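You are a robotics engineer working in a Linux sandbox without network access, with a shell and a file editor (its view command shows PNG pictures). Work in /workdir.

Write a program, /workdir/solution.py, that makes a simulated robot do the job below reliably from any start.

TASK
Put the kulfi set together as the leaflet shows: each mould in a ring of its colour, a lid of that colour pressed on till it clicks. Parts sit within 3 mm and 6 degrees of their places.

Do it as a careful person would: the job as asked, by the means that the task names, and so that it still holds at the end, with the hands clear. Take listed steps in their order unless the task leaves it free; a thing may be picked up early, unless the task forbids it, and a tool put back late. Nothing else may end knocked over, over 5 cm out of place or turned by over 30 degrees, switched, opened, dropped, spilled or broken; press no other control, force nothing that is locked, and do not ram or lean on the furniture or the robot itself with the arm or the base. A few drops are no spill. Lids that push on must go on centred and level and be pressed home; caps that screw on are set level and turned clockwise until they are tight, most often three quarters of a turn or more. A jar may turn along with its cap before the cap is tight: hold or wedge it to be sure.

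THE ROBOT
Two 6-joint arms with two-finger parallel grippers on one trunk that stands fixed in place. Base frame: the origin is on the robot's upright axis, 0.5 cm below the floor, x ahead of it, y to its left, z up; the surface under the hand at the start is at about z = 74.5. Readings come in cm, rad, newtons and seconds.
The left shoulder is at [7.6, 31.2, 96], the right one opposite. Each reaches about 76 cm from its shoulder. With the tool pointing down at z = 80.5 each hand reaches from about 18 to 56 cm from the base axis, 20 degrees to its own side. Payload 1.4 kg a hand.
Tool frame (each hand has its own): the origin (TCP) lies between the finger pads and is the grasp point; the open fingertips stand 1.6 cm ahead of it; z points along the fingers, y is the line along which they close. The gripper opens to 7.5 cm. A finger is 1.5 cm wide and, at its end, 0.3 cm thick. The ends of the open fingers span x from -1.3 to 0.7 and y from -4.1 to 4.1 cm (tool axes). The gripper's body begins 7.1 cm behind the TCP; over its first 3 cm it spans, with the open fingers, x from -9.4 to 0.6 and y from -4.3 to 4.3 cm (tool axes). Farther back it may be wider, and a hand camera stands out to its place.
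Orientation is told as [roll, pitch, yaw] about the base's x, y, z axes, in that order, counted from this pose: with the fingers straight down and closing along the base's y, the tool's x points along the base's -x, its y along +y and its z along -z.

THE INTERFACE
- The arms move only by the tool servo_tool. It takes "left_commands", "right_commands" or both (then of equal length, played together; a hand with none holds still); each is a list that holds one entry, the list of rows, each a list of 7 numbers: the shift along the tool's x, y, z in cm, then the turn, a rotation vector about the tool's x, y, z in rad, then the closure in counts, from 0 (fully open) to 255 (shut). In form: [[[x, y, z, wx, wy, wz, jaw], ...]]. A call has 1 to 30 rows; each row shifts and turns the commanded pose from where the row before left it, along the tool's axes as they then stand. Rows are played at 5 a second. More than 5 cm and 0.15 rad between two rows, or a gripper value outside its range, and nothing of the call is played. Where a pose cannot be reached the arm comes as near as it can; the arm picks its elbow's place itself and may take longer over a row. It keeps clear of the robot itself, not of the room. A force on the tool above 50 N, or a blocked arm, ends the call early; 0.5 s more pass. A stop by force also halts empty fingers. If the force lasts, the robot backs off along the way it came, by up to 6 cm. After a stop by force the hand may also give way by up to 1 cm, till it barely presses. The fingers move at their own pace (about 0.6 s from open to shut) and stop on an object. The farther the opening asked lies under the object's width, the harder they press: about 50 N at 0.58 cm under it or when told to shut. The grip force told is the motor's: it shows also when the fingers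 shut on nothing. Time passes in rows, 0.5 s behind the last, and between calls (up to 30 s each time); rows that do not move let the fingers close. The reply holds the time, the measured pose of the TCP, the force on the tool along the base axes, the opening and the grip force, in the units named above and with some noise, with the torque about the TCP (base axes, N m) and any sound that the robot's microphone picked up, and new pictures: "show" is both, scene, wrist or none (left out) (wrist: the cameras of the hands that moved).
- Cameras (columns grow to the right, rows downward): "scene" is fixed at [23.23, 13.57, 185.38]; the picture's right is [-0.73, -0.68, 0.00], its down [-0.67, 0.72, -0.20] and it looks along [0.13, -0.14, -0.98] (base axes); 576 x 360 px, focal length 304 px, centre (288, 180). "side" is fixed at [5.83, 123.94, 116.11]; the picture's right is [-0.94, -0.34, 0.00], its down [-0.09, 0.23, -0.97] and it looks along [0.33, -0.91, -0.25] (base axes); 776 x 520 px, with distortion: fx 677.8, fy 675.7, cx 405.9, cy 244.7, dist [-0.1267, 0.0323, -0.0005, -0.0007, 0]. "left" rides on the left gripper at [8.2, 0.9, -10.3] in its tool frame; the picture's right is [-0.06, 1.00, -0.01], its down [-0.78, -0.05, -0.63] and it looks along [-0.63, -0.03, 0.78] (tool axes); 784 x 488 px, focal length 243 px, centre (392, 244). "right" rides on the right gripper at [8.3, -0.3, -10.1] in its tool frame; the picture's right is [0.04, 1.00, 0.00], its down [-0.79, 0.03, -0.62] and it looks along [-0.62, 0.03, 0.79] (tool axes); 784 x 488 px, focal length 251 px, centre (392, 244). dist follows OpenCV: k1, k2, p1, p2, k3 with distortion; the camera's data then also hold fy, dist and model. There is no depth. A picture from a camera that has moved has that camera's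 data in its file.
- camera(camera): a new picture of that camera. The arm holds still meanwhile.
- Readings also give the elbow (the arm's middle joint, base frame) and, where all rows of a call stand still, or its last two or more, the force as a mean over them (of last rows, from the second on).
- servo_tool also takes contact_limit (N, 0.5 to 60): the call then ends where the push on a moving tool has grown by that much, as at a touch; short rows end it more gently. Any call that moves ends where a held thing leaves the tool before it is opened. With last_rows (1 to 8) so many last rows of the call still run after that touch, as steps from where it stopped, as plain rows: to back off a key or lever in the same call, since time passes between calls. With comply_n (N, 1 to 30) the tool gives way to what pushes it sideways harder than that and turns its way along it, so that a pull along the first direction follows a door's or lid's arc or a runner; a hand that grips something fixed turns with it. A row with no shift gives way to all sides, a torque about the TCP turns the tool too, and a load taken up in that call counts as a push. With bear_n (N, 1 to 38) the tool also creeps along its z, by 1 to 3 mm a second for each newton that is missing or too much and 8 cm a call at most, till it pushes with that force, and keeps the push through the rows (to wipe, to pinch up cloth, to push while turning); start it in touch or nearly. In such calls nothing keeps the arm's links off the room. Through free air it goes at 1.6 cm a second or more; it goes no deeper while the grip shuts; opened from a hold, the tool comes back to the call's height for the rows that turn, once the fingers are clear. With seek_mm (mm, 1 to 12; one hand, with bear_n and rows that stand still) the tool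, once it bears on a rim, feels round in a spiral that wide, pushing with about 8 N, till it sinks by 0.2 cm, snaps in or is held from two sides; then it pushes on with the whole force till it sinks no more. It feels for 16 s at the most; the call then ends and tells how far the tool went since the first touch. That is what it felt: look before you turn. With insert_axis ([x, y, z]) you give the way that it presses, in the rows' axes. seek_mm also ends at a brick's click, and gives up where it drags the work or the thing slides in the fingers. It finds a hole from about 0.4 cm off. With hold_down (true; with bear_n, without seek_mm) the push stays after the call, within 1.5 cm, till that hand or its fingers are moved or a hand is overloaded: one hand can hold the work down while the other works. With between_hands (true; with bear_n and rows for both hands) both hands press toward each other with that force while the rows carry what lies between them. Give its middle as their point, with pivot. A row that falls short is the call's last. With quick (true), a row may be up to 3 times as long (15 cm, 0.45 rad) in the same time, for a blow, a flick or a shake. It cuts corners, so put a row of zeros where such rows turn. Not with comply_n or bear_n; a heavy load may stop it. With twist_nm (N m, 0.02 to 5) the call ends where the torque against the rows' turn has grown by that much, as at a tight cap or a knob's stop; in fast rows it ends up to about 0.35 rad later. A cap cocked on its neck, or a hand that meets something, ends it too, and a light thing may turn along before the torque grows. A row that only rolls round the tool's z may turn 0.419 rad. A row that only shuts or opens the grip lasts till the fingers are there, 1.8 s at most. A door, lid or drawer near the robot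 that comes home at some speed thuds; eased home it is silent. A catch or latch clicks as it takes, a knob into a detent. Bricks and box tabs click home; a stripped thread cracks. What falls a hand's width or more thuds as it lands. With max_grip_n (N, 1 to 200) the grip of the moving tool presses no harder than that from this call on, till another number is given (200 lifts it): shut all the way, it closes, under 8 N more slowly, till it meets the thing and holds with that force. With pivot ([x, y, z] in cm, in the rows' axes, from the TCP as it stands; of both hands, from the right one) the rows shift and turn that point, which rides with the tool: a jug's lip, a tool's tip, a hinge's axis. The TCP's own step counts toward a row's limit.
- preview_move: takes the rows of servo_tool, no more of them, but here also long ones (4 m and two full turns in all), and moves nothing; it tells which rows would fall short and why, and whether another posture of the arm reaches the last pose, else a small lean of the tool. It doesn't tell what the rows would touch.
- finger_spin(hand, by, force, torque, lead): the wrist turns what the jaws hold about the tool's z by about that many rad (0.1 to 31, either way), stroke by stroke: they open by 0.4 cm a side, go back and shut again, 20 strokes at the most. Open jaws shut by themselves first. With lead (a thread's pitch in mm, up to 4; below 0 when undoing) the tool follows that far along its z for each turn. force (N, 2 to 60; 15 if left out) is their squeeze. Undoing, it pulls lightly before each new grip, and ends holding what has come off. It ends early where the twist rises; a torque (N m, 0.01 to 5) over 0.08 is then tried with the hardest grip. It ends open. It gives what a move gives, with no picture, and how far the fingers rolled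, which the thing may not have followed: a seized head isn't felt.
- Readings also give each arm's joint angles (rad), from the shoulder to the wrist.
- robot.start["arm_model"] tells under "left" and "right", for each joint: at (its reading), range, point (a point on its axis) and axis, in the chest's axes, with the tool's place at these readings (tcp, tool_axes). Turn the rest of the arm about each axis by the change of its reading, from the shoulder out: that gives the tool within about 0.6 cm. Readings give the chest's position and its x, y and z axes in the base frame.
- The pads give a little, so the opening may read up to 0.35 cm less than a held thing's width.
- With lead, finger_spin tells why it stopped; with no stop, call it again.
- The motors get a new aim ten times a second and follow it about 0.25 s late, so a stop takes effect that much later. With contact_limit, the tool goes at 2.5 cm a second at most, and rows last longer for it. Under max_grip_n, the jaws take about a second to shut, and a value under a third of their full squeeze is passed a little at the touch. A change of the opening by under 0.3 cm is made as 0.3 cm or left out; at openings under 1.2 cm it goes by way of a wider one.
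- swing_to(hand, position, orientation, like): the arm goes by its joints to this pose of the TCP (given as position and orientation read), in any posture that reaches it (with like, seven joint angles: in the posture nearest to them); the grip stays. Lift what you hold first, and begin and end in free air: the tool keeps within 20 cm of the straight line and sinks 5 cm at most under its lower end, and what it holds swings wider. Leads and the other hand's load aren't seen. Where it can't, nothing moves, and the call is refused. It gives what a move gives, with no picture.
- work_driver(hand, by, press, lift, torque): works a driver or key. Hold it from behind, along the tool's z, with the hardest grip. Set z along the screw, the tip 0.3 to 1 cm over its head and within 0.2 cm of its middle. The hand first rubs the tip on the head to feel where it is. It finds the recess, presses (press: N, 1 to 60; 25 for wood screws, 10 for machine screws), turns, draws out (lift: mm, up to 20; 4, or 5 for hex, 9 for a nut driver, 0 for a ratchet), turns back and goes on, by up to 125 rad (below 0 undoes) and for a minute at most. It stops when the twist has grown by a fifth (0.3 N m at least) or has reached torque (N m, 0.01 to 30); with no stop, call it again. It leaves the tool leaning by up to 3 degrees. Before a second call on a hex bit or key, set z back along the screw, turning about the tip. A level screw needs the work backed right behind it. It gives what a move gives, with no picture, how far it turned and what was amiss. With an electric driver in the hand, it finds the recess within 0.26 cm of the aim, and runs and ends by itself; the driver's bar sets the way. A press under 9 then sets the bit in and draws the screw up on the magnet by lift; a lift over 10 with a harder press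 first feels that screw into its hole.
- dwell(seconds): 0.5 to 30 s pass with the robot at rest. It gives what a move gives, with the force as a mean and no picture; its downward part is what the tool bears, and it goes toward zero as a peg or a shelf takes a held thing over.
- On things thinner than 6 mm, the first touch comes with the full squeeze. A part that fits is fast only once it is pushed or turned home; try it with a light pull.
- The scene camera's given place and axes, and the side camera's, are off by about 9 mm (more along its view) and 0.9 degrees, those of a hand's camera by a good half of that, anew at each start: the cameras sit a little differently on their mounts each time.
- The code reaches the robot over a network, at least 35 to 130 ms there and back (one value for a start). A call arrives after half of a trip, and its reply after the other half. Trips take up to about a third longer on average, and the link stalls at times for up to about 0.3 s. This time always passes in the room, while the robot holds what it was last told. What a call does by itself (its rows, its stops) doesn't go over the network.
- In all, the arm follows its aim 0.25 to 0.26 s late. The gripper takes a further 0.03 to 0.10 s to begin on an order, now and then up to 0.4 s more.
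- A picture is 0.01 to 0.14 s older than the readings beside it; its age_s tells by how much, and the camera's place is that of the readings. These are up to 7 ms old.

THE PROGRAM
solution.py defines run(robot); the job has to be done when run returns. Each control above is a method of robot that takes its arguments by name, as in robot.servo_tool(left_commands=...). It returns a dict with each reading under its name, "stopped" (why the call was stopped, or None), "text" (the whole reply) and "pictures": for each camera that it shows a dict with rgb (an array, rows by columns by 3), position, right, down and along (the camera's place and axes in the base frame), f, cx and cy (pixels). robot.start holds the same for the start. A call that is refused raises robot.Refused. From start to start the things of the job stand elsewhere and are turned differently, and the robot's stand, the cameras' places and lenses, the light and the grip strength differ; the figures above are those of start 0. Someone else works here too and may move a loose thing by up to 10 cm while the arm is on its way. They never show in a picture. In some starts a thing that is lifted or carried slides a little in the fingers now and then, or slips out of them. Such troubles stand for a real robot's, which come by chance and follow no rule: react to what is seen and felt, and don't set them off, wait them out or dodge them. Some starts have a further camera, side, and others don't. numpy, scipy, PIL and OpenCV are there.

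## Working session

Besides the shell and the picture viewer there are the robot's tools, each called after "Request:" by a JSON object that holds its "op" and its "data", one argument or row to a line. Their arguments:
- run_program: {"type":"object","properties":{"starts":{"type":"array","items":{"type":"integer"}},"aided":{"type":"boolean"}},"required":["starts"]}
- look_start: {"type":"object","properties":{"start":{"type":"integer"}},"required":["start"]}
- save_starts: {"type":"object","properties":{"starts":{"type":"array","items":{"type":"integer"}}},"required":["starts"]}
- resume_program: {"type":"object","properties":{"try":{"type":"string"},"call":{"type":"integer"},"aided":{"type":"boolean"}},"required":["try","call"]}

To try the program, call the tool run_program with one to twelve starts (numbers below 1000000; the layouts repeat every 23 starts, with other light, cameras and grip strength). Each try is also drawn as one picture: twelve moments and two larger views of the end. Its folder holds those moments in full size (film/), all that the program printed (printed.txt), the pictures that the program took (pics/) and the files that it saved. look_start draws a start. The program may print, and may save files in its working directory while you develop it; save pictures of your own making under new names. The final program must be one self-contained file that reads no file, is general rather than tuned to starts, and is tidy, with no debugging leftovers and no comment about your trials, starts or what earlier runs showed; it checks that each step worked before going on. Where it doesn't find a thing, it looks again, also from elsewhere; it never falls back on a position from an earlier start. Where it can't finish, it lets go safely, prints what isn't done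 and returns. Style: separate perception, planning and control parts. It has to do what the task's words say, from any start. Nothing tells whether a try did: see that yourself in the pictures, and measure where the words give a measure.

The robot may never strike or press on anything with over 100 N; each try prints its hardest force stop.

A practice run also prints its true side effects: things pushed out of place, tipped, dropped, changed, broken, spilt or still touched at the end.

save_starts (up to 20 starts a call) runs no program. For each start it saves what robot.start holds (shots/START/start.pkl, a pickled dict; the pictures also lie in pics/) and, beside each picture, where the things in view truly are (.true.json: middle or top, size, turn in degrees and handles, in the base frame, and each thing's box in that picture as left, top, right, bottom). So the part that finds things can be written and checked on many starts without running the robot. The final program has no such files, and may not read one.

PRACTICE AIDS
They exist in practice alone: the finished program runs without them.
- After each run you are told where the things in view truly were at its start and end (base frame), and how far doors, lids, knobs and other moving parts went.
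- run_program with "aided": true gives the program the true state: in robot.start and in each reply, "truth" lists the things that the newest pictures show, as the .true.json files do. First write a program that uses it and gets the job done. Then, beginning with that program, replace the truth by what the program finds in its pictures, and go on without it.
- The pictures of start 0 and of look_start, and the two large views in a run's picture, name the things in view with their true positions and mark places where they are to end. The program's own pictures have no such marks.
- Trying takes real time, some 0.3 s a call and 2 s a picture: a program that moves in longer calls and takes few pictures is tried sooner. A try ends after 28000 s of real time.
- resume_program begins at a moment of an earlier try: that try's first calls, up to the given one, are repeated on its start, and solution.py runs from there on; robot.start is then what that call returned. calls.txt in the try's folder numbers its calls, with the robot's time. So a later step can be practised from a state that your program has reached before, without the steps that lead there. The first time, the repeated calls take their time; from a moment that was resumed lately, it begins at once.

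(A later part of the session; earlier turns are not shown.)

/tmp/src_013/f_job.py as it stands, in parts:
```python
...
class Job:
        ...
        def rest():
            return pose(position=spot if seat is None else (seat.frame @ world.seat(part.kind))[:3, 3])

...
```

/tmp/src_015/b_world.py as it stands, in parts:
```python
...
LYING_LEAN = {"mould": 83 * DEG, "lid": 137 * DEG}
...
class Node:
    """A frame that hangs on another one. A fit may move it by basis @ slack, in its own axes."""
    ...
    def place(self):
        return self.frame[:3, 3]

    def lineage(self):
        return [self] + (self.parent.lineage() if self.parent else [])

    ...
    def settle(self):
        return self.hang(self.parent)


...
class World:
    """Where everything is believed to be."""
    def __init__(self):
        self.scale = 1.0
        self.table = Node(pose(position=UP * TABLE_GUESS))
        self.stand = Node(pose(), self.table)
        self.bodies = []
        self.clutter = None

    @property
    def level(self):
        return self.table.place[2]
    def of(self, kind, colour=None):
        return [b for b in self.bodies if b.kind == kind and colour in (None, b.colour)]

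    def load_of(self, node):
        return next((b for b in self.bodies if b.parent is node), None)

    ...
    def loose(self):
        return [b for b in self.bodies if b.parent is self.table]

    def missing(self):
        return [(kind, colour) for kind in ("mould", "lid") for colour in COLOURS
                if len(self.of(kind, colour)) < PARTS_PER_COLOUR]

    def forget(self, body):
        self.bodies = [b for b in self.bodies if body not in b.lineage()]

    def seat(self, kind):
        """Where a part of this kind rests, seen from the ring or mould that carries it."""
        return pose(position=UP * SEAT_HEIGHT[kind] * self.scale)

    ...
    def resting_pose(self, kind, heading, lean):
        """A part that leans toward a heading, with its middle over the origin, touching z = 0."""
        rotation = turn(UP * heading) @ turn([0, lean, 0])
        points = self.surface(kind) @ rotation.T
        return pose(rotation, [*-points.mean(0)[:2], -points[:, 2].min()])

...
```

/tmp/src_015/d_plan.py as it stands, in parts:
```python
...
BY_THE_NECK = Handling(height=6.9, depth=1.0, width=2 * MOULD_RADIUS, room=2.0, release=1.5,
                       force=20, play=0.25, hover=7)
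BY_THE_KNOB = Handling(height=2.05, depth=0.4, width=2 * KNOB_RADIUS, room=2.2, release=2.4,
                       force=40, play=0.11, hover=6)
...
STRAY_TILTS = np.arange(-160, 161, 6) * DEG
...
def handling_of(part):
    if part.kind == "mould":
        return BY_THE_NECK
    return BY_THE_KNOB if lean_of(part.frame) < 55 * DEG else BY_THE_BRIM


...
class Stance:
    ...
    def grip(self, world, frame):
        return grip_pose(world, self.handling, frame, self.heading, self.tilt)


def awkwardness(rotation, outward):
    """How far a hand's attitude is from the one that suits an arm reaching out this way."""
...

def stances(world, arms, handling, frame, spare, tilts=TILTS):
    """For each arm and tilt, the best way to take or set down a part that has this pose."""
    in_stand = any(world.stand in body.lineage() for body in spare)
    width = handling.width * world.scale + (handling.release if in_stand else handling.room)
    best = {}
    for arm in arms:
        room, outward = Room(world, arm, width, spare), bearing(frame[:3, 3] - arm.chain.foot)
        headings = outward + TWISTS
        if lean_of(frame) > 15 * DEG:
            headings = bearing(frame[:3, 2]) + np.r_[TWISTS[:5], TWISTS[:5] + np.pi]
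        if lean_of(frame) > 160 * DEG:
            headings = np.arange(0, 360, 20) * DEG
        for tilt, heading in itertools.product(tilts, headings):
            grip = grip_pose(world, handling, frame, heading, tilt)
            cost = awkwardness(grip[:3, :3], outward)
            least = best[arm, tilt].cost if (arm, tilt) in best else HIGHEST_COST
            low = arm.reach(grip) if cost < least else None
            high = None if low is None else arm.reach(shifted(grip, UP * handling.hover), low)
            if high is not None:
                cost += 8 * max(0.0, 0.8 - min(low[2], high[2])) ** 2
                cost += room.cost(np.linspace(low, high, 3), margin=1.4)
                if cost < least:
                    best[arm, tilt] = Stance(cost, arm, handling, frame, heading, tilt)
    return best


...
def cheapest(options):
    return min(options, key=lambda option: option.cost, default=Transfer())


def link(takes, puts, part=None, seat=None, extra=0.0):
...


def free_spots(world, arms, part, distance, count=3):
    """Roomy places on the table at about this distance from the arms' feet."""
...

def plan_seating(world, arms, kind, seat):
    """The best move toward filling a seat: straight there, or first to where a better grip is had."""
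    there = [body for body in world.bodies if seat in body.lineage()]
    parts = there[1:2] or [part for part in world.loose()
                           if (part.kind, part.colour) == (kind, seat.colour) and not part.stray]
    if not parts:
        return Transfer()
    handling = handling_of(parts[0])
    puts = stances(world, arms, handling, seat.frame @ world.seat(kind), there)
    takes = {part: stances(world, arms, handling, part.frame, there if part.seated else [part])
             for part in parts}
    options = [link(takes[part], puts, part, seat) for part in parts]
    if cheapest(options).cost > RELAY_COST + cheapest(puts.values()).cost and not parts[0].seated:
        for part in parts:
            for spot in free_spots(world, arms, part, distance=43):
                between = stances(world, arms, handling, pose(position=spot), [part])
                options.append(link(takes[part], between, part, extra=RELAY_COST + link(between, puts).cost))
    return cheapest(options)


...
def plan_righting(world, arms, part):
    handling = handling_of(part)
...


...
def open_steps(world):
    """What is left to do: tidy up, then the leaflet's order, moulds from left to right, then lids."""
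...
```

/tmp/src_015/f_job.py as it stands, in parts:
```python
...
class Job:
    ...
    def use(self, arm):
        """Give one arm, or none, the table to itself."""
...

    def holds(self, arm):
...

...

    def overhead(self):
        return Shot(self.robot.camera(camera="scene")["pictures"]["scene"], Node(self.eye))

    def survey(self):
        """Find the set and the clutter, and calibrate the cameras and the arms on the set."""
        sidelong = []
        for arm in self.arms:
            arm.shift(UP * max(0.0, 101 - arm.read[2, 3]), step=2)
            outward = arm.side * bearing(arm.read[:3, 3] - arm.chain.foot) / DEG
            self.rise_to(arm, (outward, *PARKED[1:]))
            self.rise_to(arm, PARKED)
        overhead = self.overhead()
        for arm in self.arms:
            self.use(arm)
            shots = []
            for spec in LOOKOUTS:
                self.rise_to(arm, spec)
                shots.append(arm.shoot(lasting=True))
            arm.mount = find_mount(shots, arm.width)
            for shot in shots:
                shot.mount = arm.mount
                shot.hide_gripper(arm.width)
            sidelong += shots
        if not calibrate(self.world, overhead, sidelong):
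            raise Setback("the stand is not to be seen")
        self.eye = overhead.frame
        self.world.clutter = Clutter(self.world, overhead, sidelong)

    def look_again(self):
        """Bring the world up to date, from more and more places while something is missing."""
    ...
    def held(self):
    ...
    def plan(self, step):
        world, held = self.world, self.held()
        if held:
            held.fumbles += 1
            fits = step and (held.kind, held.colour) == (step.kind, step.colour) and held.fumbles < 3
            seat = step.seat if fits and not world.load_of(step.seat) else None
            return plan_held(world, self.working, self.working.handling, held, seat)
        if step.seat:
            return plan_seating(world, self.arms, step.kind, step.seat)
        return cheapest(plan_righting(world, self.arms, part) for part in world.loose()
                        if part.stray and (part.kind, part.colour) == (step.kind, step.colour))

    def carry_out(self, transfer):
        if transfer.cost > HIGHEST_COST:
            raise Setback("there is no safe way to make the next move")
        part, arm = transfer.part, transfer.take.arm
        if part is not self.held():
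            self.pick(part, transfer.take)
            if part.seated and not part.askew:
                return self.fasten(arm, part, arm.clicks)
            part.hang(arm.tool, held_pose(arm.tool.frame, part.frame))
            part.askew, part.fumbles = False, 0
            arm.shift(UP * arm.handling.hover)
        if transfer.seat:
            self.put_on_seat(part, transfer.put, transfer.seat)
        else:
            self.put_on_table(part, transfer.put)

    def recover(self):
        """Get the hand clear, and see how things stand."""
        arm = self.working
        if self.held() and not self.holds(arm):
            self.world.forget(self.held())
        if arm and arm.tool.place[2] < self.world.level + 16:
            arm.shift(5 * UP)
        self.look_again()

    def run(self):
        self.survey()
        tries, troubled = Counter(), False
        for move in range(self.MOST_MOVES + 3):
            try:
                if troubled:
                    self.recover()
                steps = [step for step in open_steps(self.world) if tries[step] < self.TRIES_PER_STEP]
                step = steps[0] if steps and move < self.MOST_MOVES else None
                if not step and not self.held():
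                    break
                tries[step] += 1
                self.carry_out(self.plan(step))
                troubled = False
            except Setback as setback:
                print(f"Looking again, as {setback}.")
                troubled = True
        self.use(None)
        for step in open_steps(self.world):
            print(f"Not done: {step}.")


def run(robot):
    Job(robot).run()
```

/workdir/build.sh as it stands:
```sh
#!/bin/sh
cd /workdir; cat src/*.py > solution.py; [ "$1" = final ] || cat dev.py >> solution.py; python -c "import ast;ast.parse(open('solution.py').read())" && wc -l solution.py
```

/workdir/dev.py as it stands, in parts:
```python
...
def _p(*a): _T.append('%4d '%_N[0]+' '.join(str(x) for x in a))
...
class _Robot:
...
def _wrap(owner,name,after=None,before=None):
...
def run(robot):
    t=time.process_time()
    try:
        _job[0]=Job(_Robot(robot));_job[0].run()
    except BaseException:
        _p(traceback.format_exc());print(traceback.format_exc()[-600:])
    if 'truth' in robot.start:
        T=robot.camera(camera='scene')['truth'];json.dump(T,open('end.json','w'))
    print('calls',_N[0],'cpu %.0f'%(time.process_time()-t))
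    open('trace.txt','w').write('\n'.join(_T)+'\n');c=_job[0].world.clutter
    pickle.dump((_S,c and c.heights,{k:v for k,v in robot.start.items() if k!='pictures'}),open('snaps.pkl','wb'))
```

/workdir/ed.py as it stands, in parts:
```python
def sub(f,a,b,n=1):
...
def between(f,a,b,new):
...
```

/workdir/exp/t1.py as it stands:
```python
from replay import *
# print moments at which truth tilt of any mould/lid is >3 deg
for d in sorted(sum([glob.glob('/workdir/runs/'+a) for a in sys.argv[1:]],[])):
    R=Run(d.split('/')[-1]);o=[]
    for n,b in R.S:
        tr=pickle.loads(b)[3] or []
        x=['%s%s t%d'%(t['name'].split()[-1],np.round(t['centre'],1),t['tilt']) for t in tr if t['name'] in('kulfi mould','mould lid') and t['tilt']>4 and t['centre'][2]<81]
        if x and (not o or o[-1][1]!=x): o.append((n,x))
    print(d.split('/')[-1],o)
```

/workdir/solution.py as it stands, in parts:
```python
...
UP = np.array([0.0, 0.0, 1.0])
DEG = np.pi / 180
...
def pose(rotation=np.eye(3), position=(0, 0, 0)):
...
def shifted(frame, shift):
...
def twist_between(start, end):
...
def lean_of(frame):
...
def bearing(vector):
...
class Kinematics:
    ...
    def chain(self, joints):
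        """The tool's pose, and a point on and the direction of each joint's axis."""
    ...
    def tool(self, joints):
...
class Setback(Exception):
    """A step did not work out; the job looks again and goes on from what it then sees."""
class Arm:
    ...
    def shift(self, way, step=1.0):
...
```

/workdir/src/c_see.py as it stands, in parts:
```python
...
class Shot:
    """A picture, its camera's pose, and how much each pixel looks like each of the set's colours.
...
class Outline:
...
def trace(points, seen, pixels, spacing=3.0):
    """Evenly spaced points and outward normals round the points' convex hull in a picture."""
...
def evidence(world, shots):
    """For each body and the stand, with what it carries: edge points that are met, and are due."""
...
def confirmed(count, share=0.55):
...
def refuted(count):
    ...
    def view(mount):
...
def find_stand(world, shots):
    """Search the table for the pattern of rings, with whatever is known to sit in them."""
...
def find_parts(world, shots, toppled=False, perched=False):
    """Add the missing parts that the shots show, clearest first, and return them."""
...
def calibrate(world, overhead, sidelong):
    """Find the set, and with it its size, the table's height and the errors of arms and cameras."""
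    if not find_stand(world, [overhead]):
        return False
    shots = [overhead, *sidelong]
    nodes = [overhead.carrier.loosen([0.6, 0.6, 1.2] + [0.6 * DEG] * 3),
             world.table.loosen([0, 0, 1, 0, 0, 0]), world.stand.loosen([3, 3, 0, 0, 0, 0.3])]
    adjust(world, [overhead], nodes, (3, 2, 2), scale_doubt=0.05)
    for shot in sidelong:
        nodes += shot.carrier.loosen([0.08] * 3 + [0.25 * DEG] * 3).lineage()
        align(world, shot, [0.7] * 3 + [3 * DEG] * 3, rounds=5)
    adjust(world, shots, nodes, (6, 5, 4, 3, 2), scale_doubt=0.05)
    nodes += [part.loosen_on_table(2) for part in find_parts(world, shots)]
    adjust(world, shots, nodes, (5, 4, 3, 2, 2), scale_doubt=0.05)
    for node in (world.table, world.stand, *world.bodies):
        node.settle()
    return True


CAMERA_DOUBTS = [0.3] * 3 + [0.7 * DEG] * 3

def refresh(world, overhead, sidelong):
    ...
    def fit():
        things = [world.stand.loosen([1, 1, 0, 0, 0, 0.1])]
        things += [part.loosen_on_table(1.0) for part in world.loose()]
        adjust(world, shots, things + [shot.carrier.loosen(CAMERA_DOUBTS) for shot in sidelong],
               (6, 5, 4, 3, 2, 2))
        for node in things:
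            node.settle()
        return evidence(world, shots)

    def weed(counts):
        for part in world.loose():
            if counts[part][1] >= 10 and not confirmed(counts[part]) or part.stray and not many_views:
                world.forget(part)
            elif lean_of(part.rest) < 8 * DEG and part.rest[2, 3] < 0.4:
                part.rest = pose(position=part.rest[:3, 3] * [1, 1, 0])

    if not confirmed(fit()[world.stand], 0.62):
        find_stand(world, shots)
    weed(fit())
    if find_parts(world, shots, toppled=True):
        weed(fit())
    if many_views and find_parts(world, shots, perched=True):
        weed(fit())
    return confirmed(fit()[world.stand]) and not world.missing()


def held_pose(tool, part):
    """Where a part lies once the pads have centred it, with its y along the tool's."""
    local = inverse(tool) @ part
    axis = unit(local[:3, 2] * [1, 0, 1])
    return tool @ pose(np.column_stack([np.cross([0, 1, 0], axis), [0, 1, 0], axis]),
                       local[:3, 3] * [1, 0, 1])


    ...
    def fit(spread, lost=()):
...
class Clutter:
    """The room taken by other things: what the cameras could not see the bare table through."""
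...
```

```bash
cd /workdir; python - <<'EOF'
from ed import *
sub('c_see.py','''    if not find_stand(world, [overhead]):
        return False
    shots = [overhead, *sidelong]
''','''    shots = [overhead, *sidelong]
    if not (find_stand(world, [overhead]) or find_stand(world, shots)):
        return False
''')
sub('c_see.py','''        node.settle()
    return True


CAMERA''','''        node.settle()
    return confirmed(evidence(world, shots)[world.stand])


CAMERA''')
between('c_see.py','''        for node in things:
            node.settle()
''','''def held_pose''','''        for node in things:
            node.settle()
        return [evidence(world, [shot]) for shot in shots]

    def is_there(node, views, share=0.55):
        counts = [view[node] for view in views]
        return (sum(counts)[1] < 10 or confirmed(sum(counts), share)
                or sum(confirmed(count, 0.85) for count in counts) > 2)

    def weed():
        views = fit()
        for part in world.loose():
            if lean_of(part.rest) < 8 * DEG and part.rest[2, 3] < 0.4:
                part.rest = pose(position=part.rest[:3, 3] * [1, 1, 0])
            if not is_there(part, views) or part.stray and not many_views:
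                world.forget(part)

    if not is_there(world.stand, fit(), 0.62):
        find_stand(world, shots)
    weed()
    if find_parts(world, shots, toppled=True):
        weed()
    if many_views and find_parts(world, shots, perched=True):
        weed()
    return is_there(world.stand, fit()) and not world.missing()


''')
sub('b_world.py','''        self.clutter = None

''','''        self.clutter = None
        self.mishaps = []      # poses of a hand at which something went wrong

''')
sub('d_plan.py','''            cost = awkwardness(grip[:3, :3], outward)
''','''            cost = awkwardness(grip[:3, :3], outward) + sum(alike(grip, bad) for bad in world.mishaps)
''')
sub('d_plan.py','''def stances(''','''def alike(one, other):
    near = np.linalg.norm((one - other)[:2, 3]) < 3
    return near and np.linalg.norm(twist_between(one, other)[3:]) < 15 * DEG


def stances(''')
sub('f_job.py','''        sidelong = []
        for arm in self.arms:
            arm.shift(''','''        world, sidelong = World(), []
        for arm in self.arms:
            arm.model.slack[:] = 0
            arm.shift(''')
sub('f_job.py','''        if not calibrate(self.world, overhead, sidelong):
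            raise Setback("the stand is not to be seen")
        self.eye = overhead.frame
        self.world.clutter = Clutter(self.world, overhead, sidelong)
''','''        self.use(None)
        if not calibrate(world, overhead, sidelong):
            raise Setback("the stand is not to be seen")
        if refuted(evidence(world, [self.overhead(overhead.frame)])[world.stand]):
            raise Setback("the stand was moved while it was measured")
        world.clutter = Clutter(world, overhead, sidelong)
        self.world, self.eye = world, overhead.frame
''')
sub('f_job.py','''    def overhead(self):
        return Shot(self.robot.camera(camera="scene")["pictures"]["scene"], Node(self.eye))''','''    def overhead(self, eye):
        return Shot(self.robot.camera(camera="scene")["pictures"]["scene"], Node(eye))''')
sub('f_job.py','self.overhead()','self.overhead(self.eye)',2)
sub('f_job.py','''        if step.seat:
            return plan_seating(world, self.arms, step.kind, step.seat)
''','''        if step.seat:
            parts = parts_for(world, step)
            if not parts:
                raise Setback(f"no {step.colour} {step.kind} is at hand")
            return plan_seating(world, self.arms, parts, step.seat)
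''')
between('d_plan.py','def plan_seating','    takes = {part','''def plan_seating(world, arms, parts, seat):
    """The best move toward filling a seat: straight there, or first to where a better grip is had."""
    there = [body for body in world.bodies if seat in body.lineage()]
    handling = handling_of(parts[0])
    puts = stances(world, arms, handling, seat.frame @ world.seat(parts[0].kind), there)
''')
open('src/d_plan.py','a').write('''

def parts_for(world, step):
    """The part that is on the step's seat already, or else the loose ones that would do."""
    if step.seat and world.load_of(step.seat):
        return [world.load_of(step.seat)]
    return [part for part in world.loose()
            if (part.kind, part.colour) == (step.kind, step.colour) and part.stray == (not step.seat)]
''')
between('f_job.py','''        if step.seat:
            parts''','''    def carry_out''','''        parts = parts_for(world, step)
        if not parts:
            raise Setback(f"no {step.colour} {step.kind} is at hand")
        if step.seat:
            return plan_seating(world, self.arms, parts, step.seat)
        return cheapest(plan_righting(world, self.arms, part) for part in parts)

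''')
between('f_job.py','''    def recover(self)''',None,'''    def back_off(self):
        arm = self.working
        if arm and arm.tool.place[2] < self.world.level + 16:
            arm.shift(5 * UP)

    def recover(self):
        """Get the hand clear, and see how things stand."""
        if self.working:
            self.world.mishaps.append(self.working.tool.frame)
        if self.held() and not self.holds(self.working):
            self.world.forget(self.held())
        self.back_off()
        self.look_again()

    def assemble(self):
        """Work through the open steps; the last moves are kept for putting down what is held."""
        tries, troubled = Counter(), bool(self.world.missing())
        for move in range(self.MOST_MOVES + 3):
            try:
                if troubled:
                    self.recover()
                steps = [step for step in open_steps(self.world) if tries[step] < self.TRIES_PER_STEP]
                step = steps[0] if steps and move < self.MOST_MOVES else None
                if not step and not self.held():
                    return
                tries[step] += 1
                self.carry_out(self.plan(step))
                troubled = False
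            except Setback as setback:
                print(f"Looking again, as {setback}.")
                troubled = True

    def withdraw(self):
        self.back_off()
        self.use(None)


def insist(action, tries=3):
    """Repeat an action till it goes through without a setback; tell whether it did."""
    for _ in range(tries):
        try:
            action()
            return True
        except Setback as setback:
            print(f"A try failed, as {setback}.")
    return False


def run(robot):
    job = Job(robot)
    if insist(job.survey):
        job.assemble()
    else:
        print("Not done: the set was not found, so nothing is put together.")
    insist(job.withdraw)
    for step in open_steps(job.world):
        print(f"Not done: {step}.")
''')
between('/workdir/dev.py','def run(robot):','    except BaseException','''_wrap(Job,'__init__',before=lambda j,r:_job.__setitem__(0,j))
_run=run
def run(robot):
    t=time.process_time()
    try:
        _run(_Robot(robot))
''')
EOF
cat > scen.py <<'EOF'

# ---------------- practice scenario: lay parts down, forget them, let the job recover ----------------
def _lay(job,part,lean,handling,turned):
    W=job.world;opts=[]
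    for arm in job.arms:
        takes=stances(W,[arm],handling,part.frame,[part],STRAY_TILTS)
        if not takes: continue
        for spot in free_spots(W,[arm],part,distance=38,count=2):
            for h in np.arange(0,360,45):
                fr=shifted(W.resting_pose(part.kind,bearing(spot-arm.chain.foot)+h*DEG,lean),spot)
                opts.append(link(takes,stances(W,[arm],handling,fr,[part],[t for _,t in takes]),part,extra=abs((h-turned+180)%360-180)/15))
    T=cheapest(opts);_p('SCENARIO lay',part,T.cost)
    try: job.carry_out(T)
    except Setback as s: print('scenario',s)
    if part.parent is W.table: W.forget(part)
    job.recover()
def _scen(job):
    W=job.world;k=int(abs(W.stand.place[1])*1000)
    near=lambda kind:min(W.of(kind),key=lambda b:b.place[0])
    if _MODE[0]=='m': _lay(job,near('mould'),LYING_LEAN['mould'],BY_THE_NECK,k%360)
    else: _lay(job,near('lid'),104*DEG,BY_THE_KNOB,k%360)
_wrap(Job,'assemble',before=_scen)
Job.MOST_MOVES=4
EOF
./build.sh; cat scen.py >> solution.py; echo "_MODE='m'" >> solution.py; python -m pyflakes solution.py 2>/dev/null | head; python -c "
import solution"
```

```text
1895 solution.py
```

Request:
{"op": "run_program", "data": {
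  "starts": [14,16,17,18],
  "aided": true
}}

```text
start 14: the program ran to its end; ended at 348 s after 278 calls; force stops 0; side effects: none; picture: runs/016_start14/film.png
truly, at the start (base frame, cm): kulfi stand middle [55.5, 13.0, 76.9], turned -90.0 degrees; kulfi mould middle [64.3, 37.2, 79.0], turned 91.0 degrees; kulfi mould middle [50.9, 27.4, 79.0], turned 78.0 degrees; kulfi mould middle [58.5, -4.5, 79.0], turned 109.0 degrees; kulfi mould middle [44.1, -13.7, 79.0], turned 77.0 degrees; kulfi mould middle [57.4, -11.7, 79.0], turned 100.0 degrees; kulfi mould middle [42.1, 21.4, 79.0], turned 80.0 degrees; mould lid middle [65.6, -28.1, 76.1], turned 123.0 degrees; mould lid middle [40.4, 44.2, 76.1], turned 97.0 degrees; mould lid middle [55.8, 34.8, 76.1], turned 54.0 degrees; mould lid middle [46.2, 36.7, 76.1], turned 95.0 degrees; mould lid middle [38.0, -30.3, 76.1], turned 92.0 degrees; mould lid middle [42.5, -2.0, 76.1], turned 137.0 degrees; pepper mill middle [22.8, 53.4, 83.8], turned 5.0 degrees
truly, at the end (base frame, cm): kulfi stand middle [55.5, 13.0, 76.9], turned -90.0 degrees; kulfi mould middle [52.1, 19.5, 79.7], turned 72.0 degrees; kulfi mould middle [58.8, 19.6, 79.7], turned 94.0 degrees; kulfi mould middle [58.5, -4.5, 79.0], turned 109.0 degrees; kulfi mould middle [58.9, 13.0, 79.7], turned 68.0 degrees; kulfi mould middle [57.4, -11.7, 79.0], turned 100.0 degrees; kulfi mould middle [36.8, 12.9, 79.0], turned 17.0 degrees; mould lid middle [65.6, -28.1, 76.1], turned 123.0 degrees; mould lid middle [40.4, 44.2, 76.1], turned 97.0 degrees; mould lid middle [55.8, 34.8, 76.1], turned 54.0 degrees; mould lid middle [46.2, 36.7, 76.1], turned 95.0 degrees; mould lid middle [38.0, -30.3, 76.1], turned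 92.0 degrees; mould lid middle [42.5, -2.0, 76.1], turned 137.0 degrees; pepper mill middle [22.8, 53.4, 83.8], turned 5.0 degrees
Not done: a yellow mould is not home on its ring.
Not done: a pink mould is not home on its ring.
Not done: a pink mould is not home on its ring.
Not done: a green lid is not home on its mould.
Not done: a green lid is not home on its mould.
Not done: a yellow lid is not home on its mould.
calls 277 cpu 32

start 16: the program ran to its end; ended at 383 s after 281 calls; force stops 0; side effects: none; picture: runs/016_start16/film.png
truly, at the start (base frame, cm): kulfi stand middle [51.6, 12.4, 75.9], turned -94.0 degrees; kulfi mould middle [55.0, -23.4, 77.9], turned 90.0 degrees; kulfi mould middle [66.8, -7.3, 77.9], turned 65.0 degrees; kulfi mould middle [42.9, -20.5, 77.9], turned 79.0 degrees; kulfi mould middle [38.5, 26.3, 77.9], turned 134.0 degrees; kulfi mould middle [59.3, 34.8, 77.9], turned 51.0 degrees; kulfi mould middle [48.5, 27.1, 77.9], turned 111.0 degrees; mould lid middle [52.8, 33.7, 75.0], turned 99.0 degrees; mould lid middle [55.7, 50.0, 75.0], turned 70.0 degrees; mould lid middle [66.4, -26.5, 75.0], turned 123.0 degrees; mould lid middle [37.0, -0.9, 75.0], turned 107.0 degrees; mould lid middle [43.4, 46.8, 75.0], turned 93.0 degrees; mould lid middle [47.4, -29.8, 75.0], turned 127.0 degrees; mill case middle [21.3, 61.0, 80.8], turned 37.0 degrees; canister middle [38.9, -47.8, 82.0], turned 66.0 degrees; kitchen roll middle [59.3, -47.1, 85.2], turned 132.0 degrees
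truly, at the end (base frame, cm): kulfi stand middle [51.7, 12.5, 75.9], turned -94.0 degrees; kulfi mould middle [55.4, 18.9, 78.5], turned 163.0 degrees; kulfi mould middle [48.9, 19.3, 78.5], turned 94.0 degrees; kulfi mould middle [42.9, -20.5, 77.9], turned 79.0 degrees; kulfi mould middle [29.2, 6.5, 77.9], turned -158.0 degrees; kulfi mould middle [59.3, 34.8, 77.9], turned 51.0 degrees; kulfi mould middle [48.5, 27.1, 77.9], turned 111.0 degrees; mould lid middle [52.8, 33.7, 75.0], turned 99.0 degrees; mould lid middle [55.7, 50.0, 75.0], turned 70.0 degrees; mould lid middle [66.4, -26.5, 75.0], turned 123.0 degrees; mould lid middle [37.0, -0.9, 75.0], turned 107.0 degrees; mould lid middle [43.4, 46.8, 75.0], turned 93.0 degrees; mould lid middle [47.4, -29.8, 75.0], turned 127.0 degrees; mill case middle [21.3, 61.0, 80.8], turned 37.0 degrees; canister middle [38.9, -47.8, 82.0], turned 66.0 degrees
Not done: a yellow mould is not home on its ring.
Not done: a yellow mould is not home on its ring.
Not done: a green mould is not home on its ring.
Not done: a green mould is not home on its ring.
Not done: a pink lid is not home on its mould.
Not done: a pink lid is not home on its mould.
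calls 280 cpu 24

start 17: the program ran to its end; ended at 356 s after 267 calls; force stops 0; side effects: none; picture: runs/016_start17/film.png
truly, at the start (base frame, cm): kulfi stand middle [52.9, 3.2, 76.1], turned -84.0 degrees; kulfi mould middle [63.0, 24.9, 78.1], turned 65.0 degrees; kulfi mould middle [49.8, -29.3, 78.1], turned 112.0 degrees; kulfi mould middle [57.4, -31.4, 78.1], turned 95.0 degrees; kulfi mould middle [46.4, 19.5, 78.1], turned 77.0 degrees; kulfi mould middle [55.2, 21.7, 78.1], turned 90.0 degrees; kulfi mould middle [59.3, -15.9, 78.1], turned 78.0 degrees; mould lid middle [44.0, 32.4, 75.3], turned 72.0 degrees; mould lid middle [43.5, -14.4, 75.3], turned 42.0 degrees; mould lid middle [48.1, 39.3, 75.3], turned 57.0 degrees; mould lid middle [53.7, -41.3, 75.3], turned 44.0 degrees; mould lid middle [42.8, -27.8, 75.3], turned 91.0 degrees; mould lid middle [70.3, 36.4, 75.3], turned 82.0 degrees; pepper mill middle [36.8, -44.8, 82.9], turned -42.0 degrees
truly, at the end (base frame, cm): kulfi stand middle [52.9, 3.2, 76.1], turned -84.0 degrees; kulfi mould middle [55.5, 10.0, 78.7], turned 49.0 degrees; kulfi mould middle [48.9, 9.3, 78.7], turned 153.0 degrees; kulfi mould middle [57.4, -31.4, 78.1], turned 95.0 degrees; kulfi mould middle [56.2, 3.5, 78.7], turned -147.0 degrees; kulfi mould middle [55.2, 21.7, 78.1], turned 90.0 degrees; kulfi mould middle [59.3, -15.9, 78.1], turned 78.0 degrees; mould lid middle [44.0, 32.4, 75.3], turned 72.0 degrees; mould lid middle [43.5, -14.4, 75.3], turned 42.0 degrees; mould lid middle [48.1, 39.3, 75.3], turned 57.0 degrees; mould lid middle [53.7, -41.3, 75.3], turned 44.0 degrees; mould lid middle [42.8, -27.8, 75.3], turned 91.0 degrees; mould lid middle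 [70.3, 36.4, 75.3], turned 82.0 degrees; pepper mill middle [36.8, -44.8, 82.9], turned -42.0 degrees
Not done: a yellow mould is not home on its ring.
Not done: a green mould is not home on its ring.
Not done: a green mould is not home on its ring.
Not done: a pink lid is not home on its mould.
Not done: a pink lid is not home on its mould.
Not done: a yellow lid is not home on its mould.
calls 266 cpu 23

start 18: the program ran to its end; ended at 372 s after 286 calls; force stops 0; side effects: none; picture: runs/016_start18/film.png
truly, at the start (base frame, cm): kulfi stand middle [53.7, 12.1, 76.1], turned -94.0 degrees; kulfi mould middle [63.6, -3.1, 78.2], turned 87.0 degrees; kulfi mould middle [57.9, -6.5, 78.2], turned 119.0 degrees; kulfi mould middle [41.7, 31.3, 78.2], turned 65.0 degrees; kulfi mould middle [50.9, 41.3, 78.2], turned 67.0 degrees; kulfi mould middle [60.1, 36.2, 78.2], turned 125.0 degrees; kulfi mould middle [38.8, -13.8, 78.2], turned 93.0 degrees; mould lid middle [52.1, 49.4, 75.2], turned 101.0 degrees; mould lid middle [63.6, -21.6, 75.2], turned 82.0 degrees; mould lid middle [52.7, -15.2, 75.2], turned 131.0 degrees; mould lid middle [37.4, -1.4, 75.2], turned 73.0 degrees; mould lid middle [44.4, 41.3, 75.2], turned 107.0 degrees; mould lid middle [44.3, 52.9, 75.2], turned 90.0 degrees; pepper mill middle [53.3, -40.8, 82.9], turned -28.0 degrees
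truly, at the end (base frame, cm): kulfi stand middle [53.7, 12.1, 76.1], turned -94.0 degrees; kulfi mould middle [50.8, 19.3, 78.9], turned 104.0 degrees; kulfi mould middle [57.7, 18.7, 78.9], turned 130.0 degrees; kulfi mould middle [57.1, 11.8, 78.9], turned 4.0 degrees; kulfi mould middle [50.9, 41.3, 78.2], turned 67.0 degrees; kulfi mould middle [60.1, 36.2, 78.2], turned 125.0 degrees; kulfi mould middle [41.2, -28.6, 78.2], turned 78.0 degrees; mould lid middle [52.1, 49.4, 75.2], turned 101.0 degrees; mould lid middle [63.6, -21.6, 75.2], turned 82.0 degrees; mould lid middle [52.7, -15.2, 75.2], turned 131.0 degrees; mould lid middle [37.4, -1.4, 75.2], turned 73.0 degrees; mould lid middle [44.4, 41.3, 75.2], turned 107.0 degrees; mould lid middle [44.3, 52.9, 75.2], turned 90.0 degrees
Not done: a green mould is not home on its ring.
Not done: a yellow mould is not home on its ring.
Not done: a yellow mould is not home on its ring.
Not done: a pink lid is not home on its mould.
Not done: a pink lid is not home on its mould.
Not done: a green lid is not home on its mould.
calls 285 cpu 25
```

```bash
cd /workdir; for s in 14 16 17 18; do echo == $s; grep "SCEN\|PLAN\|SETB\|HIGH\|ASKEW\|!!\|WORLD" runs/016_start$s/trace.txt | sed -E 's/ [pyg][ml]\[[^]]*\]( |$)/ /g; s/ [pyg][ml]\[[^]]*\]( |$)/ /g' | cut -c1-170; done; cd exp; python t1.py '016*' | cut -c1-600
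```

```text
== 14
  25 WORLD True 2.3s s 0.9572 z 74.75 stand [56.17 13.05] -90.3 pl[43.1 -1.9] pl[ 38.5 -30.3] ym[ 44.7 -13.6] []
  26 SCENARIO lay pink mould 11.118181123215052
  77 WORLD False 1.5s s 0.9572 z 74.75 stand [56.15 13.04] -90.2 gm[65.  37.3] ym[59.1 -4.5] [('mould', 'pink')]
  86 WORLD True 4.1s s 0.9572 z 74.75 stand [56.17 13.05] -90.3 gm[65.  37.3] ym[59.1 -4.4] pm[27.5 -0.7]STRAY z1.4 l83 h49 []
  86 PLAN 10.9s pink mould [27.53 -0.7 ] left t50 h49 c9.7 -> left t50 h-28 c1.8 TABLE [36. 14.] lean 0 c11.6
 131 PLAN 0.8s green mould [51.6  27.55] left t32 h-15 c0.4 -> left t32 h1 c0.4  c0.8
 179 PLAN 0.5s green mould [65.05 37.3 ] left t32 h7 c0.5 -> left t32 h-12 c0.3  c0.8
 225 PLAN 1.2s yellow mould [ 44.66 -13.61] left t32 h-48 c0.3 -> left t32 h-58 c1.6  c1.9
== 16
  25 WORLD True 2.3s s 0.9422 z 73.54 stand [50.68 12.12] -94.1 pl[54.9 49.6] gm[47.6 26.8] ym[ 41.8 -20.8] []
  26 SCENARIO lay yellow mould 10.96313211222411
  77 WORLD False 1.4s s 0.9422 z 73.54 stand [50.68 12.11] -94.0 pl[54.9 49.6] gm[47.5 26.8] [('mould', 'yellow')]
  86 WORLD True 3.9s s 0.9422 z 73.54 stand [50.67 12.09] -94.1 pl[54.9 49.6] gm[47.5 26.8] ym[45.  39.8]STRAY z1.5 l84 h-124 []
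  86 PLAN 1.3s yellow mould [45.04 39.84] left t-34 h56 c5.4 -> left t-34 h7 c6.7 TABLE [28.  6.] lean 0 c12.1
 129 PLAN 2.3s pink mould [ 53.68 -23.47] right t20 h8 c0.0 -> right t20 h31 c0.0 TABLE [ 36. -12.] lean 0 c3.0
 178 PLAN 1.0s pink mould [ 36.67 -11.64] left t20 h-54 c0.0 -> left t20 h-1 c0.0  c0.0
 227 PLAN 0.6s pink mould [65.62 -7.61] right t42 h21 c1.0 -> right t42 h49 c1.4  c2.5
== 17
  25 WORLD True 2.7s s 0.9460 z 73.50 stand [52.86  2.74] -84.0 pl[ 43.2 -14.8] pl[44.1 32. ] ym[46.5 19.1] []
  26 SCENARIO lay yellow mould 13.661087049432641
  75 WORLD False 1.4s s 0.9460 z 73.50 stand [52.9   2.72] -84.1 pl[ 43.2 -14.9] pl[44.1 32.1] [('mould', 'yellow')]
  84 WORLD True 4.0s s 0.9460 z 73.50 stand [52.85  2.7 ] -84.0 pl[ 43.3 -14.9] pl[44. 32.] ym[38.9 54.6]STRAY z1.4 l84 h-104 []
  84 PLAN 1.7s yellow mould [38.91 54.57] left t-40 h76 c4.5 -> left t-40 h44 c8.6 TABLE [36. 14.] lean 0 c13.1
 125 PLAN 0.9s pink mould [63.23 24.4 ] left t32 h-6 c0.3 -> left t32 h-22 c0.3  c0.6
 172 PLAN 0.5s pink mould [ 49.56 -29.7 ] right t26 h0 c0.1 -> right t26 h42 c0.5  c0.6
 214 PLAN 1.0s yellow mould [36.18 14.  ] left t32 h-28 c0.3 -> left t32 h-53 c0.6  c0.9
== 18
  25 WORLD True 2.2s s 0.9824 z 73.79 stand [52.92 12.67] -93.9 gm[40.9 31.8] pl[ 63.  -20.7] ym[59.2 36.8] []
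  26 SCENARIO lay yellow mould 10.451743856169063
  75 WORLD False 1.5s s 0.9824 z 73.79 stand [52.91 12.67] -93.8 gm[40.8 31.8] pl[ 63.  -20.9] [('mould', 'yellow')]
  84 WORLD True 3.9s s 0.9824 z 73.79 stand [52.9  12.66] -93.8 gm[40.8 31.8] pl[ 63.  -20.8] ym[ 36.7 -16.6]STRAY z1.5 l85 h75 []
  84 PLAN 2.1s yellow mould [ 36.66 -16.59] right t62 h75 c6.8 -> right t62 h3 c3.6 TABLE [ 40. -28.] lean 0 c10.4
 127 PLAN 1.2s pink mould [57.22 -5.85] left t42 h-23 c1.4 -> left t42 h-12 c1.0  c2.4
 177 PLAN 1.4s pink mould [62.92 -2.4 ] left t46 h-30 c1.8 -> left t46 h-13 c1.4  c3.2
 228 PLAN 0.9s green mould [40.82 31.81] left t26 h3 c0.1 -> left t26 h-59 c0.5  c0.5
016_start14 [(59, ['mould[31.2  1.6 78.7] t80']), (73, ['mould[29.7  2.4 76.6] t84'])]
016_start16 [(61, ['mould[42.7 36.5 77.2] t81']), (73, ['mould[43.6 36.8 75.5] t84'])]
016_start17 [(60, ['mould[37.8 50.5 77.9] t83']), (71, ['mould[37.6 50.7 75.8] t84'])]
016_start18 [(60, ['mould[ 38.4 -12.9  77.6] t80']), (71, ['mould[ 38.3 -13.   75.8] t84'])]
```

```bash
cd /workdir; ./build.sh; cat scen.py >> solution.py; echo "_MODE='l'" >> solution.py
```

```text
1895 solution.py
```

Request:
{"op": "run_program", "data": {
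  "starts": [19,20,22,3],
  "aided": true
}}

```text
start 19: the program ran to its end; ended at 323 s after 240 calls; force stops 0; side effects: none; picture: runs/017_start19/film.png
truly, at the start (base frame, cm): kulfi stand middle [49.2, 11.0, 76.8], turned -43.0 degrees; kulfi mould middle [56.7, -10.8, 78.9], turned 60.0 degrees; kulfi mould middle [55.5, 35.1, 78.9], turned 61.0 degrees; kulfi mould middle [62.9, -8.4, 78.9], turned 114.0 degrees; kulfi mould middle [42.3, 31.2, 78.9], turned 122.0 degrees; kulfi mould middle [58.5, 43.0, 78.9], turned 77.0 degrees; kulfi mould middle [45.0, -13.8, 78.9], turned 110.0 degrees; mould lid middle [49.9, 52.3, 76.0], turned 115.0 degrees; mould lid middle [67.9, -21.1, 76.0], turned 106.0 degrees; mould lid middle [34.5, 47.8, 76.0], turned 89.0 degrees; mould lid middle [41.9, -24.8, 76.0], turned 94.0 degrees; mould lid middle [47.8, -7.3, 76.0], turned 111.0 degrees; mould lid middle [46.3, 41.3, 76.0], turned 109.0 degrees; canister middle [16.2, 59.0, 82.8], turned 22.0 degrees
truly, at the end (base frame, cm): kulfi stand middle [49.2, 11.0, 76.8], turned -43.0 degrees; kulfi mould middle [41.9, 13.2, 79.6], turned 90.0 degrees; kulfi mould middle [46.6, 18.1, 79.6], turned 39.0 degrees; kulfi mould middle [46.9, 8.5, 79.6], turned 164.0 degrees; kulfi mould middle [51.6, 13.4, 79.6], turned 100.0 degrees; kulfi mould middle [58.5, 43.0, 78.9], turned 77.0 degrees; kulfi mould middle [45.0, -13.8, 78.9], turned 110.0 degrees; mould lid middle [49.9, 52.3, 76.0], turned 115.0 degrees; mould lid middle [67.9, -21.1, 76.0], turned 106.0 degrees; mould lid middle [34.5, 47.8, 76.0], turned 89.0 degrees; mould lid middle [41.9, -24.8, 76.0], turned 94.0 degrees; mould lid middle [47.8, -7.3, 76.0],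 turned 111.0 degrees; mould lid middle [46.3, 41.3, 76.0], turned 109.0 degrees; canister middle [16.2, 59.0, 82.8], turned 22.0 degrees
scenario there is no safe way to make the next move
Not done: a green mould is not home on its ring.
Not done: a green mould is not home on its ring.
Not done: a yellow lid is not home on its mould.
Not done: a yellow lid is not home on its mould.
Not done: a pink lid is not home on its mould.
Not done: a pink lid is not home on its mould.
calls 239 cpu 19

start 20: the program ran to its end; ended at 314 s after 234 calls; force stops 0; side effects: none; picture: runs/017_start20/film.png
truly, at the start (base frame, cm): kulfi stand middle [48.9, 4.4, 77.1], turned -45.0 degrees; kulfi mould middle [57.9, -16.2, 79.4], turned 121.0 degrees; kulfi mould middle [49.9, 25.1, 79.4], turned 87.0 degrees; kulfi mould middle [39.8, -24.1, 79.4], turned 116.0 degrees; kulfi mould middle [61.8, 24.4, 79.4], turned 70.0 degrees; kulfi mould middle [47.9, -23.3, 79.4], turned 107.0 degrees; kulfi mould middle [60.8, 30.8, 79.4], turned 116.0 degrees; mould lid middle [70.0, -21.5, 76.2], turned 114.0 degrees; mould lid middle [50.8, -13.8, 76.2], turned 86.0 degrees; mould lid middle [50.5, 32.8, 76.2], turned 103.0 degrees; mould lid middle [65.5, 41.7, 76.2], turned 116.0 degrees; mould lid middle [42.5, 38.5, 76.2], turned 121.0 degrees; mould lid middle [39.9, -32.8, 76.2], turned 76.0 degrees; dark green bottle middle [40.8, 59.9, 87.3], turned 81.0 degrees; pepper mill middle [53.1, -44.3, 83.8], turned -80.0 degrees; canister middle [59.5, 60.8, 83.0], turned -137.0 degrees
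truly, at the end (base frame, cm): kulfi stand middle [49.0, 4.4, 77.1], turned -45.0 degrees; kulfi mould middle [41.2, 7.1, 80.2], turned 153.0 degrees; kulfi mould middle [46.5, 12.2, 80.2], turned 69.0 degrees; kulfi mould middle [51.5, 7.0, 80.2], turned 157.0 degrees; kulfi mould middle [46.4, 1.8, 80.2], turned 120.0 degrees; kulfi mould middle [47.9, -23.3, 79.4], turned 107.0 degrees; kulfi mould middle [60.8, 30.8, 79.4], turned 116.0 degrees; mould lid middle [70.0, -21.5, 76.2], turned 114.0 degrees; mould lid middle [50.8, -13.8, 76.2], turned 86.0 degrees; mould lid middle [50.5, 32.8, 76.2], turned 103.0 degrees; mould lid middle [65.5, 41.7, 76.2], turned 116.0 degrees; mould lid middle [42.5, 38.5, 76.2], turned 121.0 degrees; mould lid middle [39.9, -32.8, 76.2], turned 76.0 degrees; dark green bottle middle [40.8, 59.9, 87.3], turned 81.0 degrees
scenario there is no safe way to make the next move
Not done: a yellow mould is not home on its ring.
Not done: a yellow mould is not home on its ring.
Not done: a pink lid is not home on its mould.
Not done: a pink lid is not home on its mould.
Not done: a green lid is not home on its mould.
Not done: a green lid is not home on its mould.
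calls 233 cpu 15

start 22: the program ran to its end; ended at 306 s after 233 calls; force stops 0; side effects: none; picture: runs/017_start22/film.png
truly, at the start (base frame, cm): kulfi stand middle [51.6, 13.2, 76.5], turned -67.0 degrees; kulfi mould middle [52.5, -8.3, 78.6], turned 78.0 degrees; kulfi mould middle [56.4, -17.7, 78.6], turned 104.0 degrees; kulfi mould middle [59.2, 28.5, 78.6], turned 115.0 degrees; kulfi mould middle [65.3, 33.1, 78.6], turned 91.0 degrees; kulfi mould middle [46.6, -15.6, 78.6], turned 99.0 degrees; kulfi mould middle [46.4, 28.5, 78.6], turned 101.0 degrees; mould lid middle [42.3, -23.8, 75.7], turned 43.0 degrees; mould lid middle [34.0, 34.6, 75.7], turned 73.0 degrees; mould lid middle [67.3, -30.3, 75.7], turned 51.0 degrees; mould lid middle [43.3, -4.4, 75.7], turned 133.0 degrees; mould lid middle [54.4, 45.3, 75.7], turned 79.0 degrees; mould lid middle [35.1, 27.7, 75.7], turned 69.0 degrees; kitchen roll middle [39.3, 55.3, 85.9], turned 154.0 degrees
truly, at the end (base frame, cm): kulfi stand middle [51.6, 13.2, 76.5], turned -67.0 degrees; kulfi mould middle [52.1, 20.6, 79.2], turned 102.0 degrees; kulfi mould middle [46.0, 18.0, 79.2], turned 140.0 degrees; kulfi mould middle [54.7, 14.5, 79.2], turned 111.0 degrees; kulfi mould middle [48.6, 11.8, 79.2], turned 53.0 degrees; kulfi mould middle [46.6, -15.6, 78.6], turned 99.0 degrees; kulfi mould middle [46.4, 28.5, 78.6], turned 101.0 degrees; mould lid middle [42.3, -23.8, 75.7], turned 43.0 degrees; mould lid middle [34.0, 34.6, 75.7], turned 73.0 degrees; mould lid middle [67.3, -30.3, 75.7], turned 51.0 degrees; mould lid middle [43.3, -4.4, 75.7], turned 133.0 degrees; mould lid middle [54.4, 45.3, 75.7], turned 79.0 degrees; mould lid middle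 [35.1, 27.7, 75.7], turned 69.0 degrees; kitchen roll middle [39.3, 55.3, 85.9], turned 154.0 degrees
scenario there is no safe way to make the next move
Not done: a pink mould is not home on its ring.
Not done: a pink mould is not home on its ring.
Not done: a yellow lid is not home on its mould.
Not done: a yellow lid is not home on its mould.
Not done: a green lid is not home on its mould.
Not done: a green lid is not home on its mould.
calls 232 cpu 15

start 3: the program ran to its end; ended at 347 s after 244 calls; force stops 0; side effects: none; picture: runs/017_start3/film.png
truly, at the start (base frame, cm): kulfi stand middle [55.4, 11.4, 77.1], turned -88.0 degrees; kulfi mould middle [56.8, -8.9, 79.3], turned 89.0 degrees; kulfi mould middle [59.3, 28.1, 79.3], turned 100.0 degrees; kulfi mould middle [54.6, -14.7, 79.3], turned 100.0 degrees; kulfi mould middle [46.8, 28.2, 79.3], turned 118.0 degrees; kulfi mould middle [62.5, 33.2, 79.3], turned 83.0 degrees; kulfi mould middle [39.7, -4.0, 79.3], turned 108.0 degrees; mould lid middle [68.0, 41.5, 76.2], turned 82.0 degrees; mould lid middle [49.7, -9.2, 76.2], turned 75.0 degrees; mould lid middle [46.6, -26.4, 76.2], turned 49.0 degrees; mould lid middle [64.0, -23.5, 76.2], turned 132.0 degrees; mould lid middle [47.5, 41.6, 76.2], turned 96.0 degrees; mould lid middle [44.5, 48.3, 76.2], turned 98.0 degrees; steel tumbler middle [59.5, -41.8, 79.4], turned -148.0 degrees
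truly, at the end (base frame, cm): kulfi stand middle [55.4, 11.4, 77.1], turned -88.0 degrees; kulfi mould middle [51.6, 18.6, 80.0], turned 73.0 degrees; kulfi mould middle [58.9, 18.7, 80.0], turned 50.0 degrees; kulfi mould middle [51.7, 11.3, 80.0], turned 123.0 degrees; kulfi mould middle [59.0, 11.5, 80.0], turned 128.0 degrees; kulfi mould middle [62.5, 33.2, 79.3], turned 83.0 degrees; kulfi mould middle [39.7, -4.0, 79.3], turned 108.0 degrees; mould lid middle [68.0, 41.5, 76.2], turned 82.0 degrees; mould lid middle [49.7, -9.2, 76.2], turned 75.0 degrees; mould lid middle [46.6, -26.4, 76.2], turned 49.0 degrees; mould lid middle [64.0, -23.5, 76.2], turned 132.0 degrees; mould lid middle [47.5, 41.6, 76.2], turned 96.0 degrees; mould lid middle [44.5, 48.3, 76.2], turned 98.0 degrees
scenario there is no safe way to make the next move
Not done: a green mould is not home on its ring.
Not done: a green mould is not home on its ring.
Not done: a pink lid is not home on its mould.
Not done: a pink lid is not home on its mould.
Not done: a yellow lid is not home on its mould.
Not done: a yellow lid is not home on its mould.
calls 243 cpu 20
```

```bash
cd /workdir; cat > exp/ev.sh <<'EOF'
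for d in /workdir/runs/$1*; do echo == $(basename $d); grep "SCEN\|PLAN\|SETB\|HIGH\|ASKEW\|!!\|WORLD" $d/trace.txt | python -c "
import sys,re
for l in sys.stdin: print(re.sub(r' [pyg][ml]\[[^]]*\](?!STRAY)','',l.rstrip())[:170])"; done
EOF
sh exp/ev.sh 017; cd exp; python t1.py '017*' | cut -c1-700
```

```text
== 017_start19
  25 WORLD True 2.3s s 0.9745 z 74.77 stand [49.35 10.42] -43.7 []
  26 SCENARIO lay pink lid inf
  26 SETBACK there is no safe way to make the next move
  29 WORLD False 1.2s s 0.9745 z 74.77 stand [49.34 10.44] -43.6 [('lid', 'pink')]
  38 WORLD True 3.5s s 0.9745 z 74.77 stand [49.34 10.4 ] -43.6 []
  38 PLAN 0.8s yellow mould [55.87 34.37] left t20 h5 c0.0 -> left t20 h-17 c0.0  c0.0
  84 PLAN 0.7s yellow mould [ 56.57 -11.42] right t26 h20 c0.1 -> right t26 h50 c0.3  c0.4
 136 PLAN 1.0s pink mould [42.68 30.52] left t20 h1 c0.0 -> left t20 h-21 c0.0  c0.0
 184 PLAN 1.1s pink mould [62.78 -9.  ] right t37 h32 c0.8 -> right t37 h83 c1.0  c1.8
== 017_start20
  25 WORLD True 2.5s s 1.0615 z 74.50 stand [48.17  4.61] -45.1 []
  26 SCENARIO lay yellow lid inf
  26 SETBACK there is no safe way to make the next move
  29 WORLD True 1.3s s 1.0615 z 74.50 stand [48.16  4.61] -45.1 []
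  29 PLAN 0.7s pink mould [49.02 25.31] left t20 h-6 c0.0 -> left t20 h-24 c0.0  c0.0
  76 PLAN 0.6s pink mould [ 57.18 -15.93] right t20 h15 c0.0 -> right t20 h47 c0.0  c0.0
 132 PLAN 1.2s green mould [ 39.12 -23.93] right t32 h10 c0.3 -> right t32 h52 c0.9  c1.2
 178 PLAN 1.2s green mould [60.87 24.61] left t37 h-61 c1.4 -> left t37 h-10 c0.9  c2.3
== 017_start22
  25 WORLD True 2.3s s 0.9470 z 74.34 stand [51.3  13.13] -66.5 []
  26 SCENARIO lay yellow lid inf
  26 SETBACK there is no safe way to make the next move
  29 WORLD True 1.1s s 0.9470 z 74.34 stand [51.3  13.15] -66.5 []
  29 PLAN 0.9s yellow mould [52.38 -8.27] left t32 h-40 c0.7 -> left t32 h-12 c0.3  c1.0
  76 PLAN 0.6s yellow mould [ 56.32 -17.54] right t42 h14 c1.0 -> right t42 h50 c1.0  c2.0
 131 PLAN 1.3s green mould [58.75 28.36] left t26 h-27 c0.2 -> left t26 h-30 c0.5  c0.7
 184 PLAN 0.9s green mould [64.7  32.97] left t37 h3 c0.6 -> left t37 h-35 c1.6  c2.1
== 017_start3
  25 WORLD True 2.3s s 1.0356 z 74.75 stand [55.39 11.48] -88.3 []
  26 SCENARIO lay green lid inf
  26 SETBACK there is no safe way to make the next move
  29 WORLD False 1.1s s 1.0356 z 74.75 stand [55.39 11.48] -88.3 [('lid', 'green')]
  38 WORLD True 3.8s s 1.0356 z 74.75 stand [55.38 11.47] -88.3 []
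  38 PLAN 1.3s pink mould [59.33 28.04] left t32 h38 c0.7 -> left t32 h-12 c0.4  c1.1
  86 PLAN 1.3s pink mould [56.8  -8.56] right t50 h63 c2.2 -> right t50 h47 c1.8  c4.1
 136 PLAN 1.0s yellow mould [46.7  28.26] left t32 h-2 c0.3 -> left t32 h6 c1.5  c1.7
 187 PLAN 0.9s yellow mould [ 54.6  -14.38] right t37 h18 c0.6 -> right t37 h42 c0.7  c1.3
017_start19 []
017_start20 []
017_start22 []
017_start3 []
```

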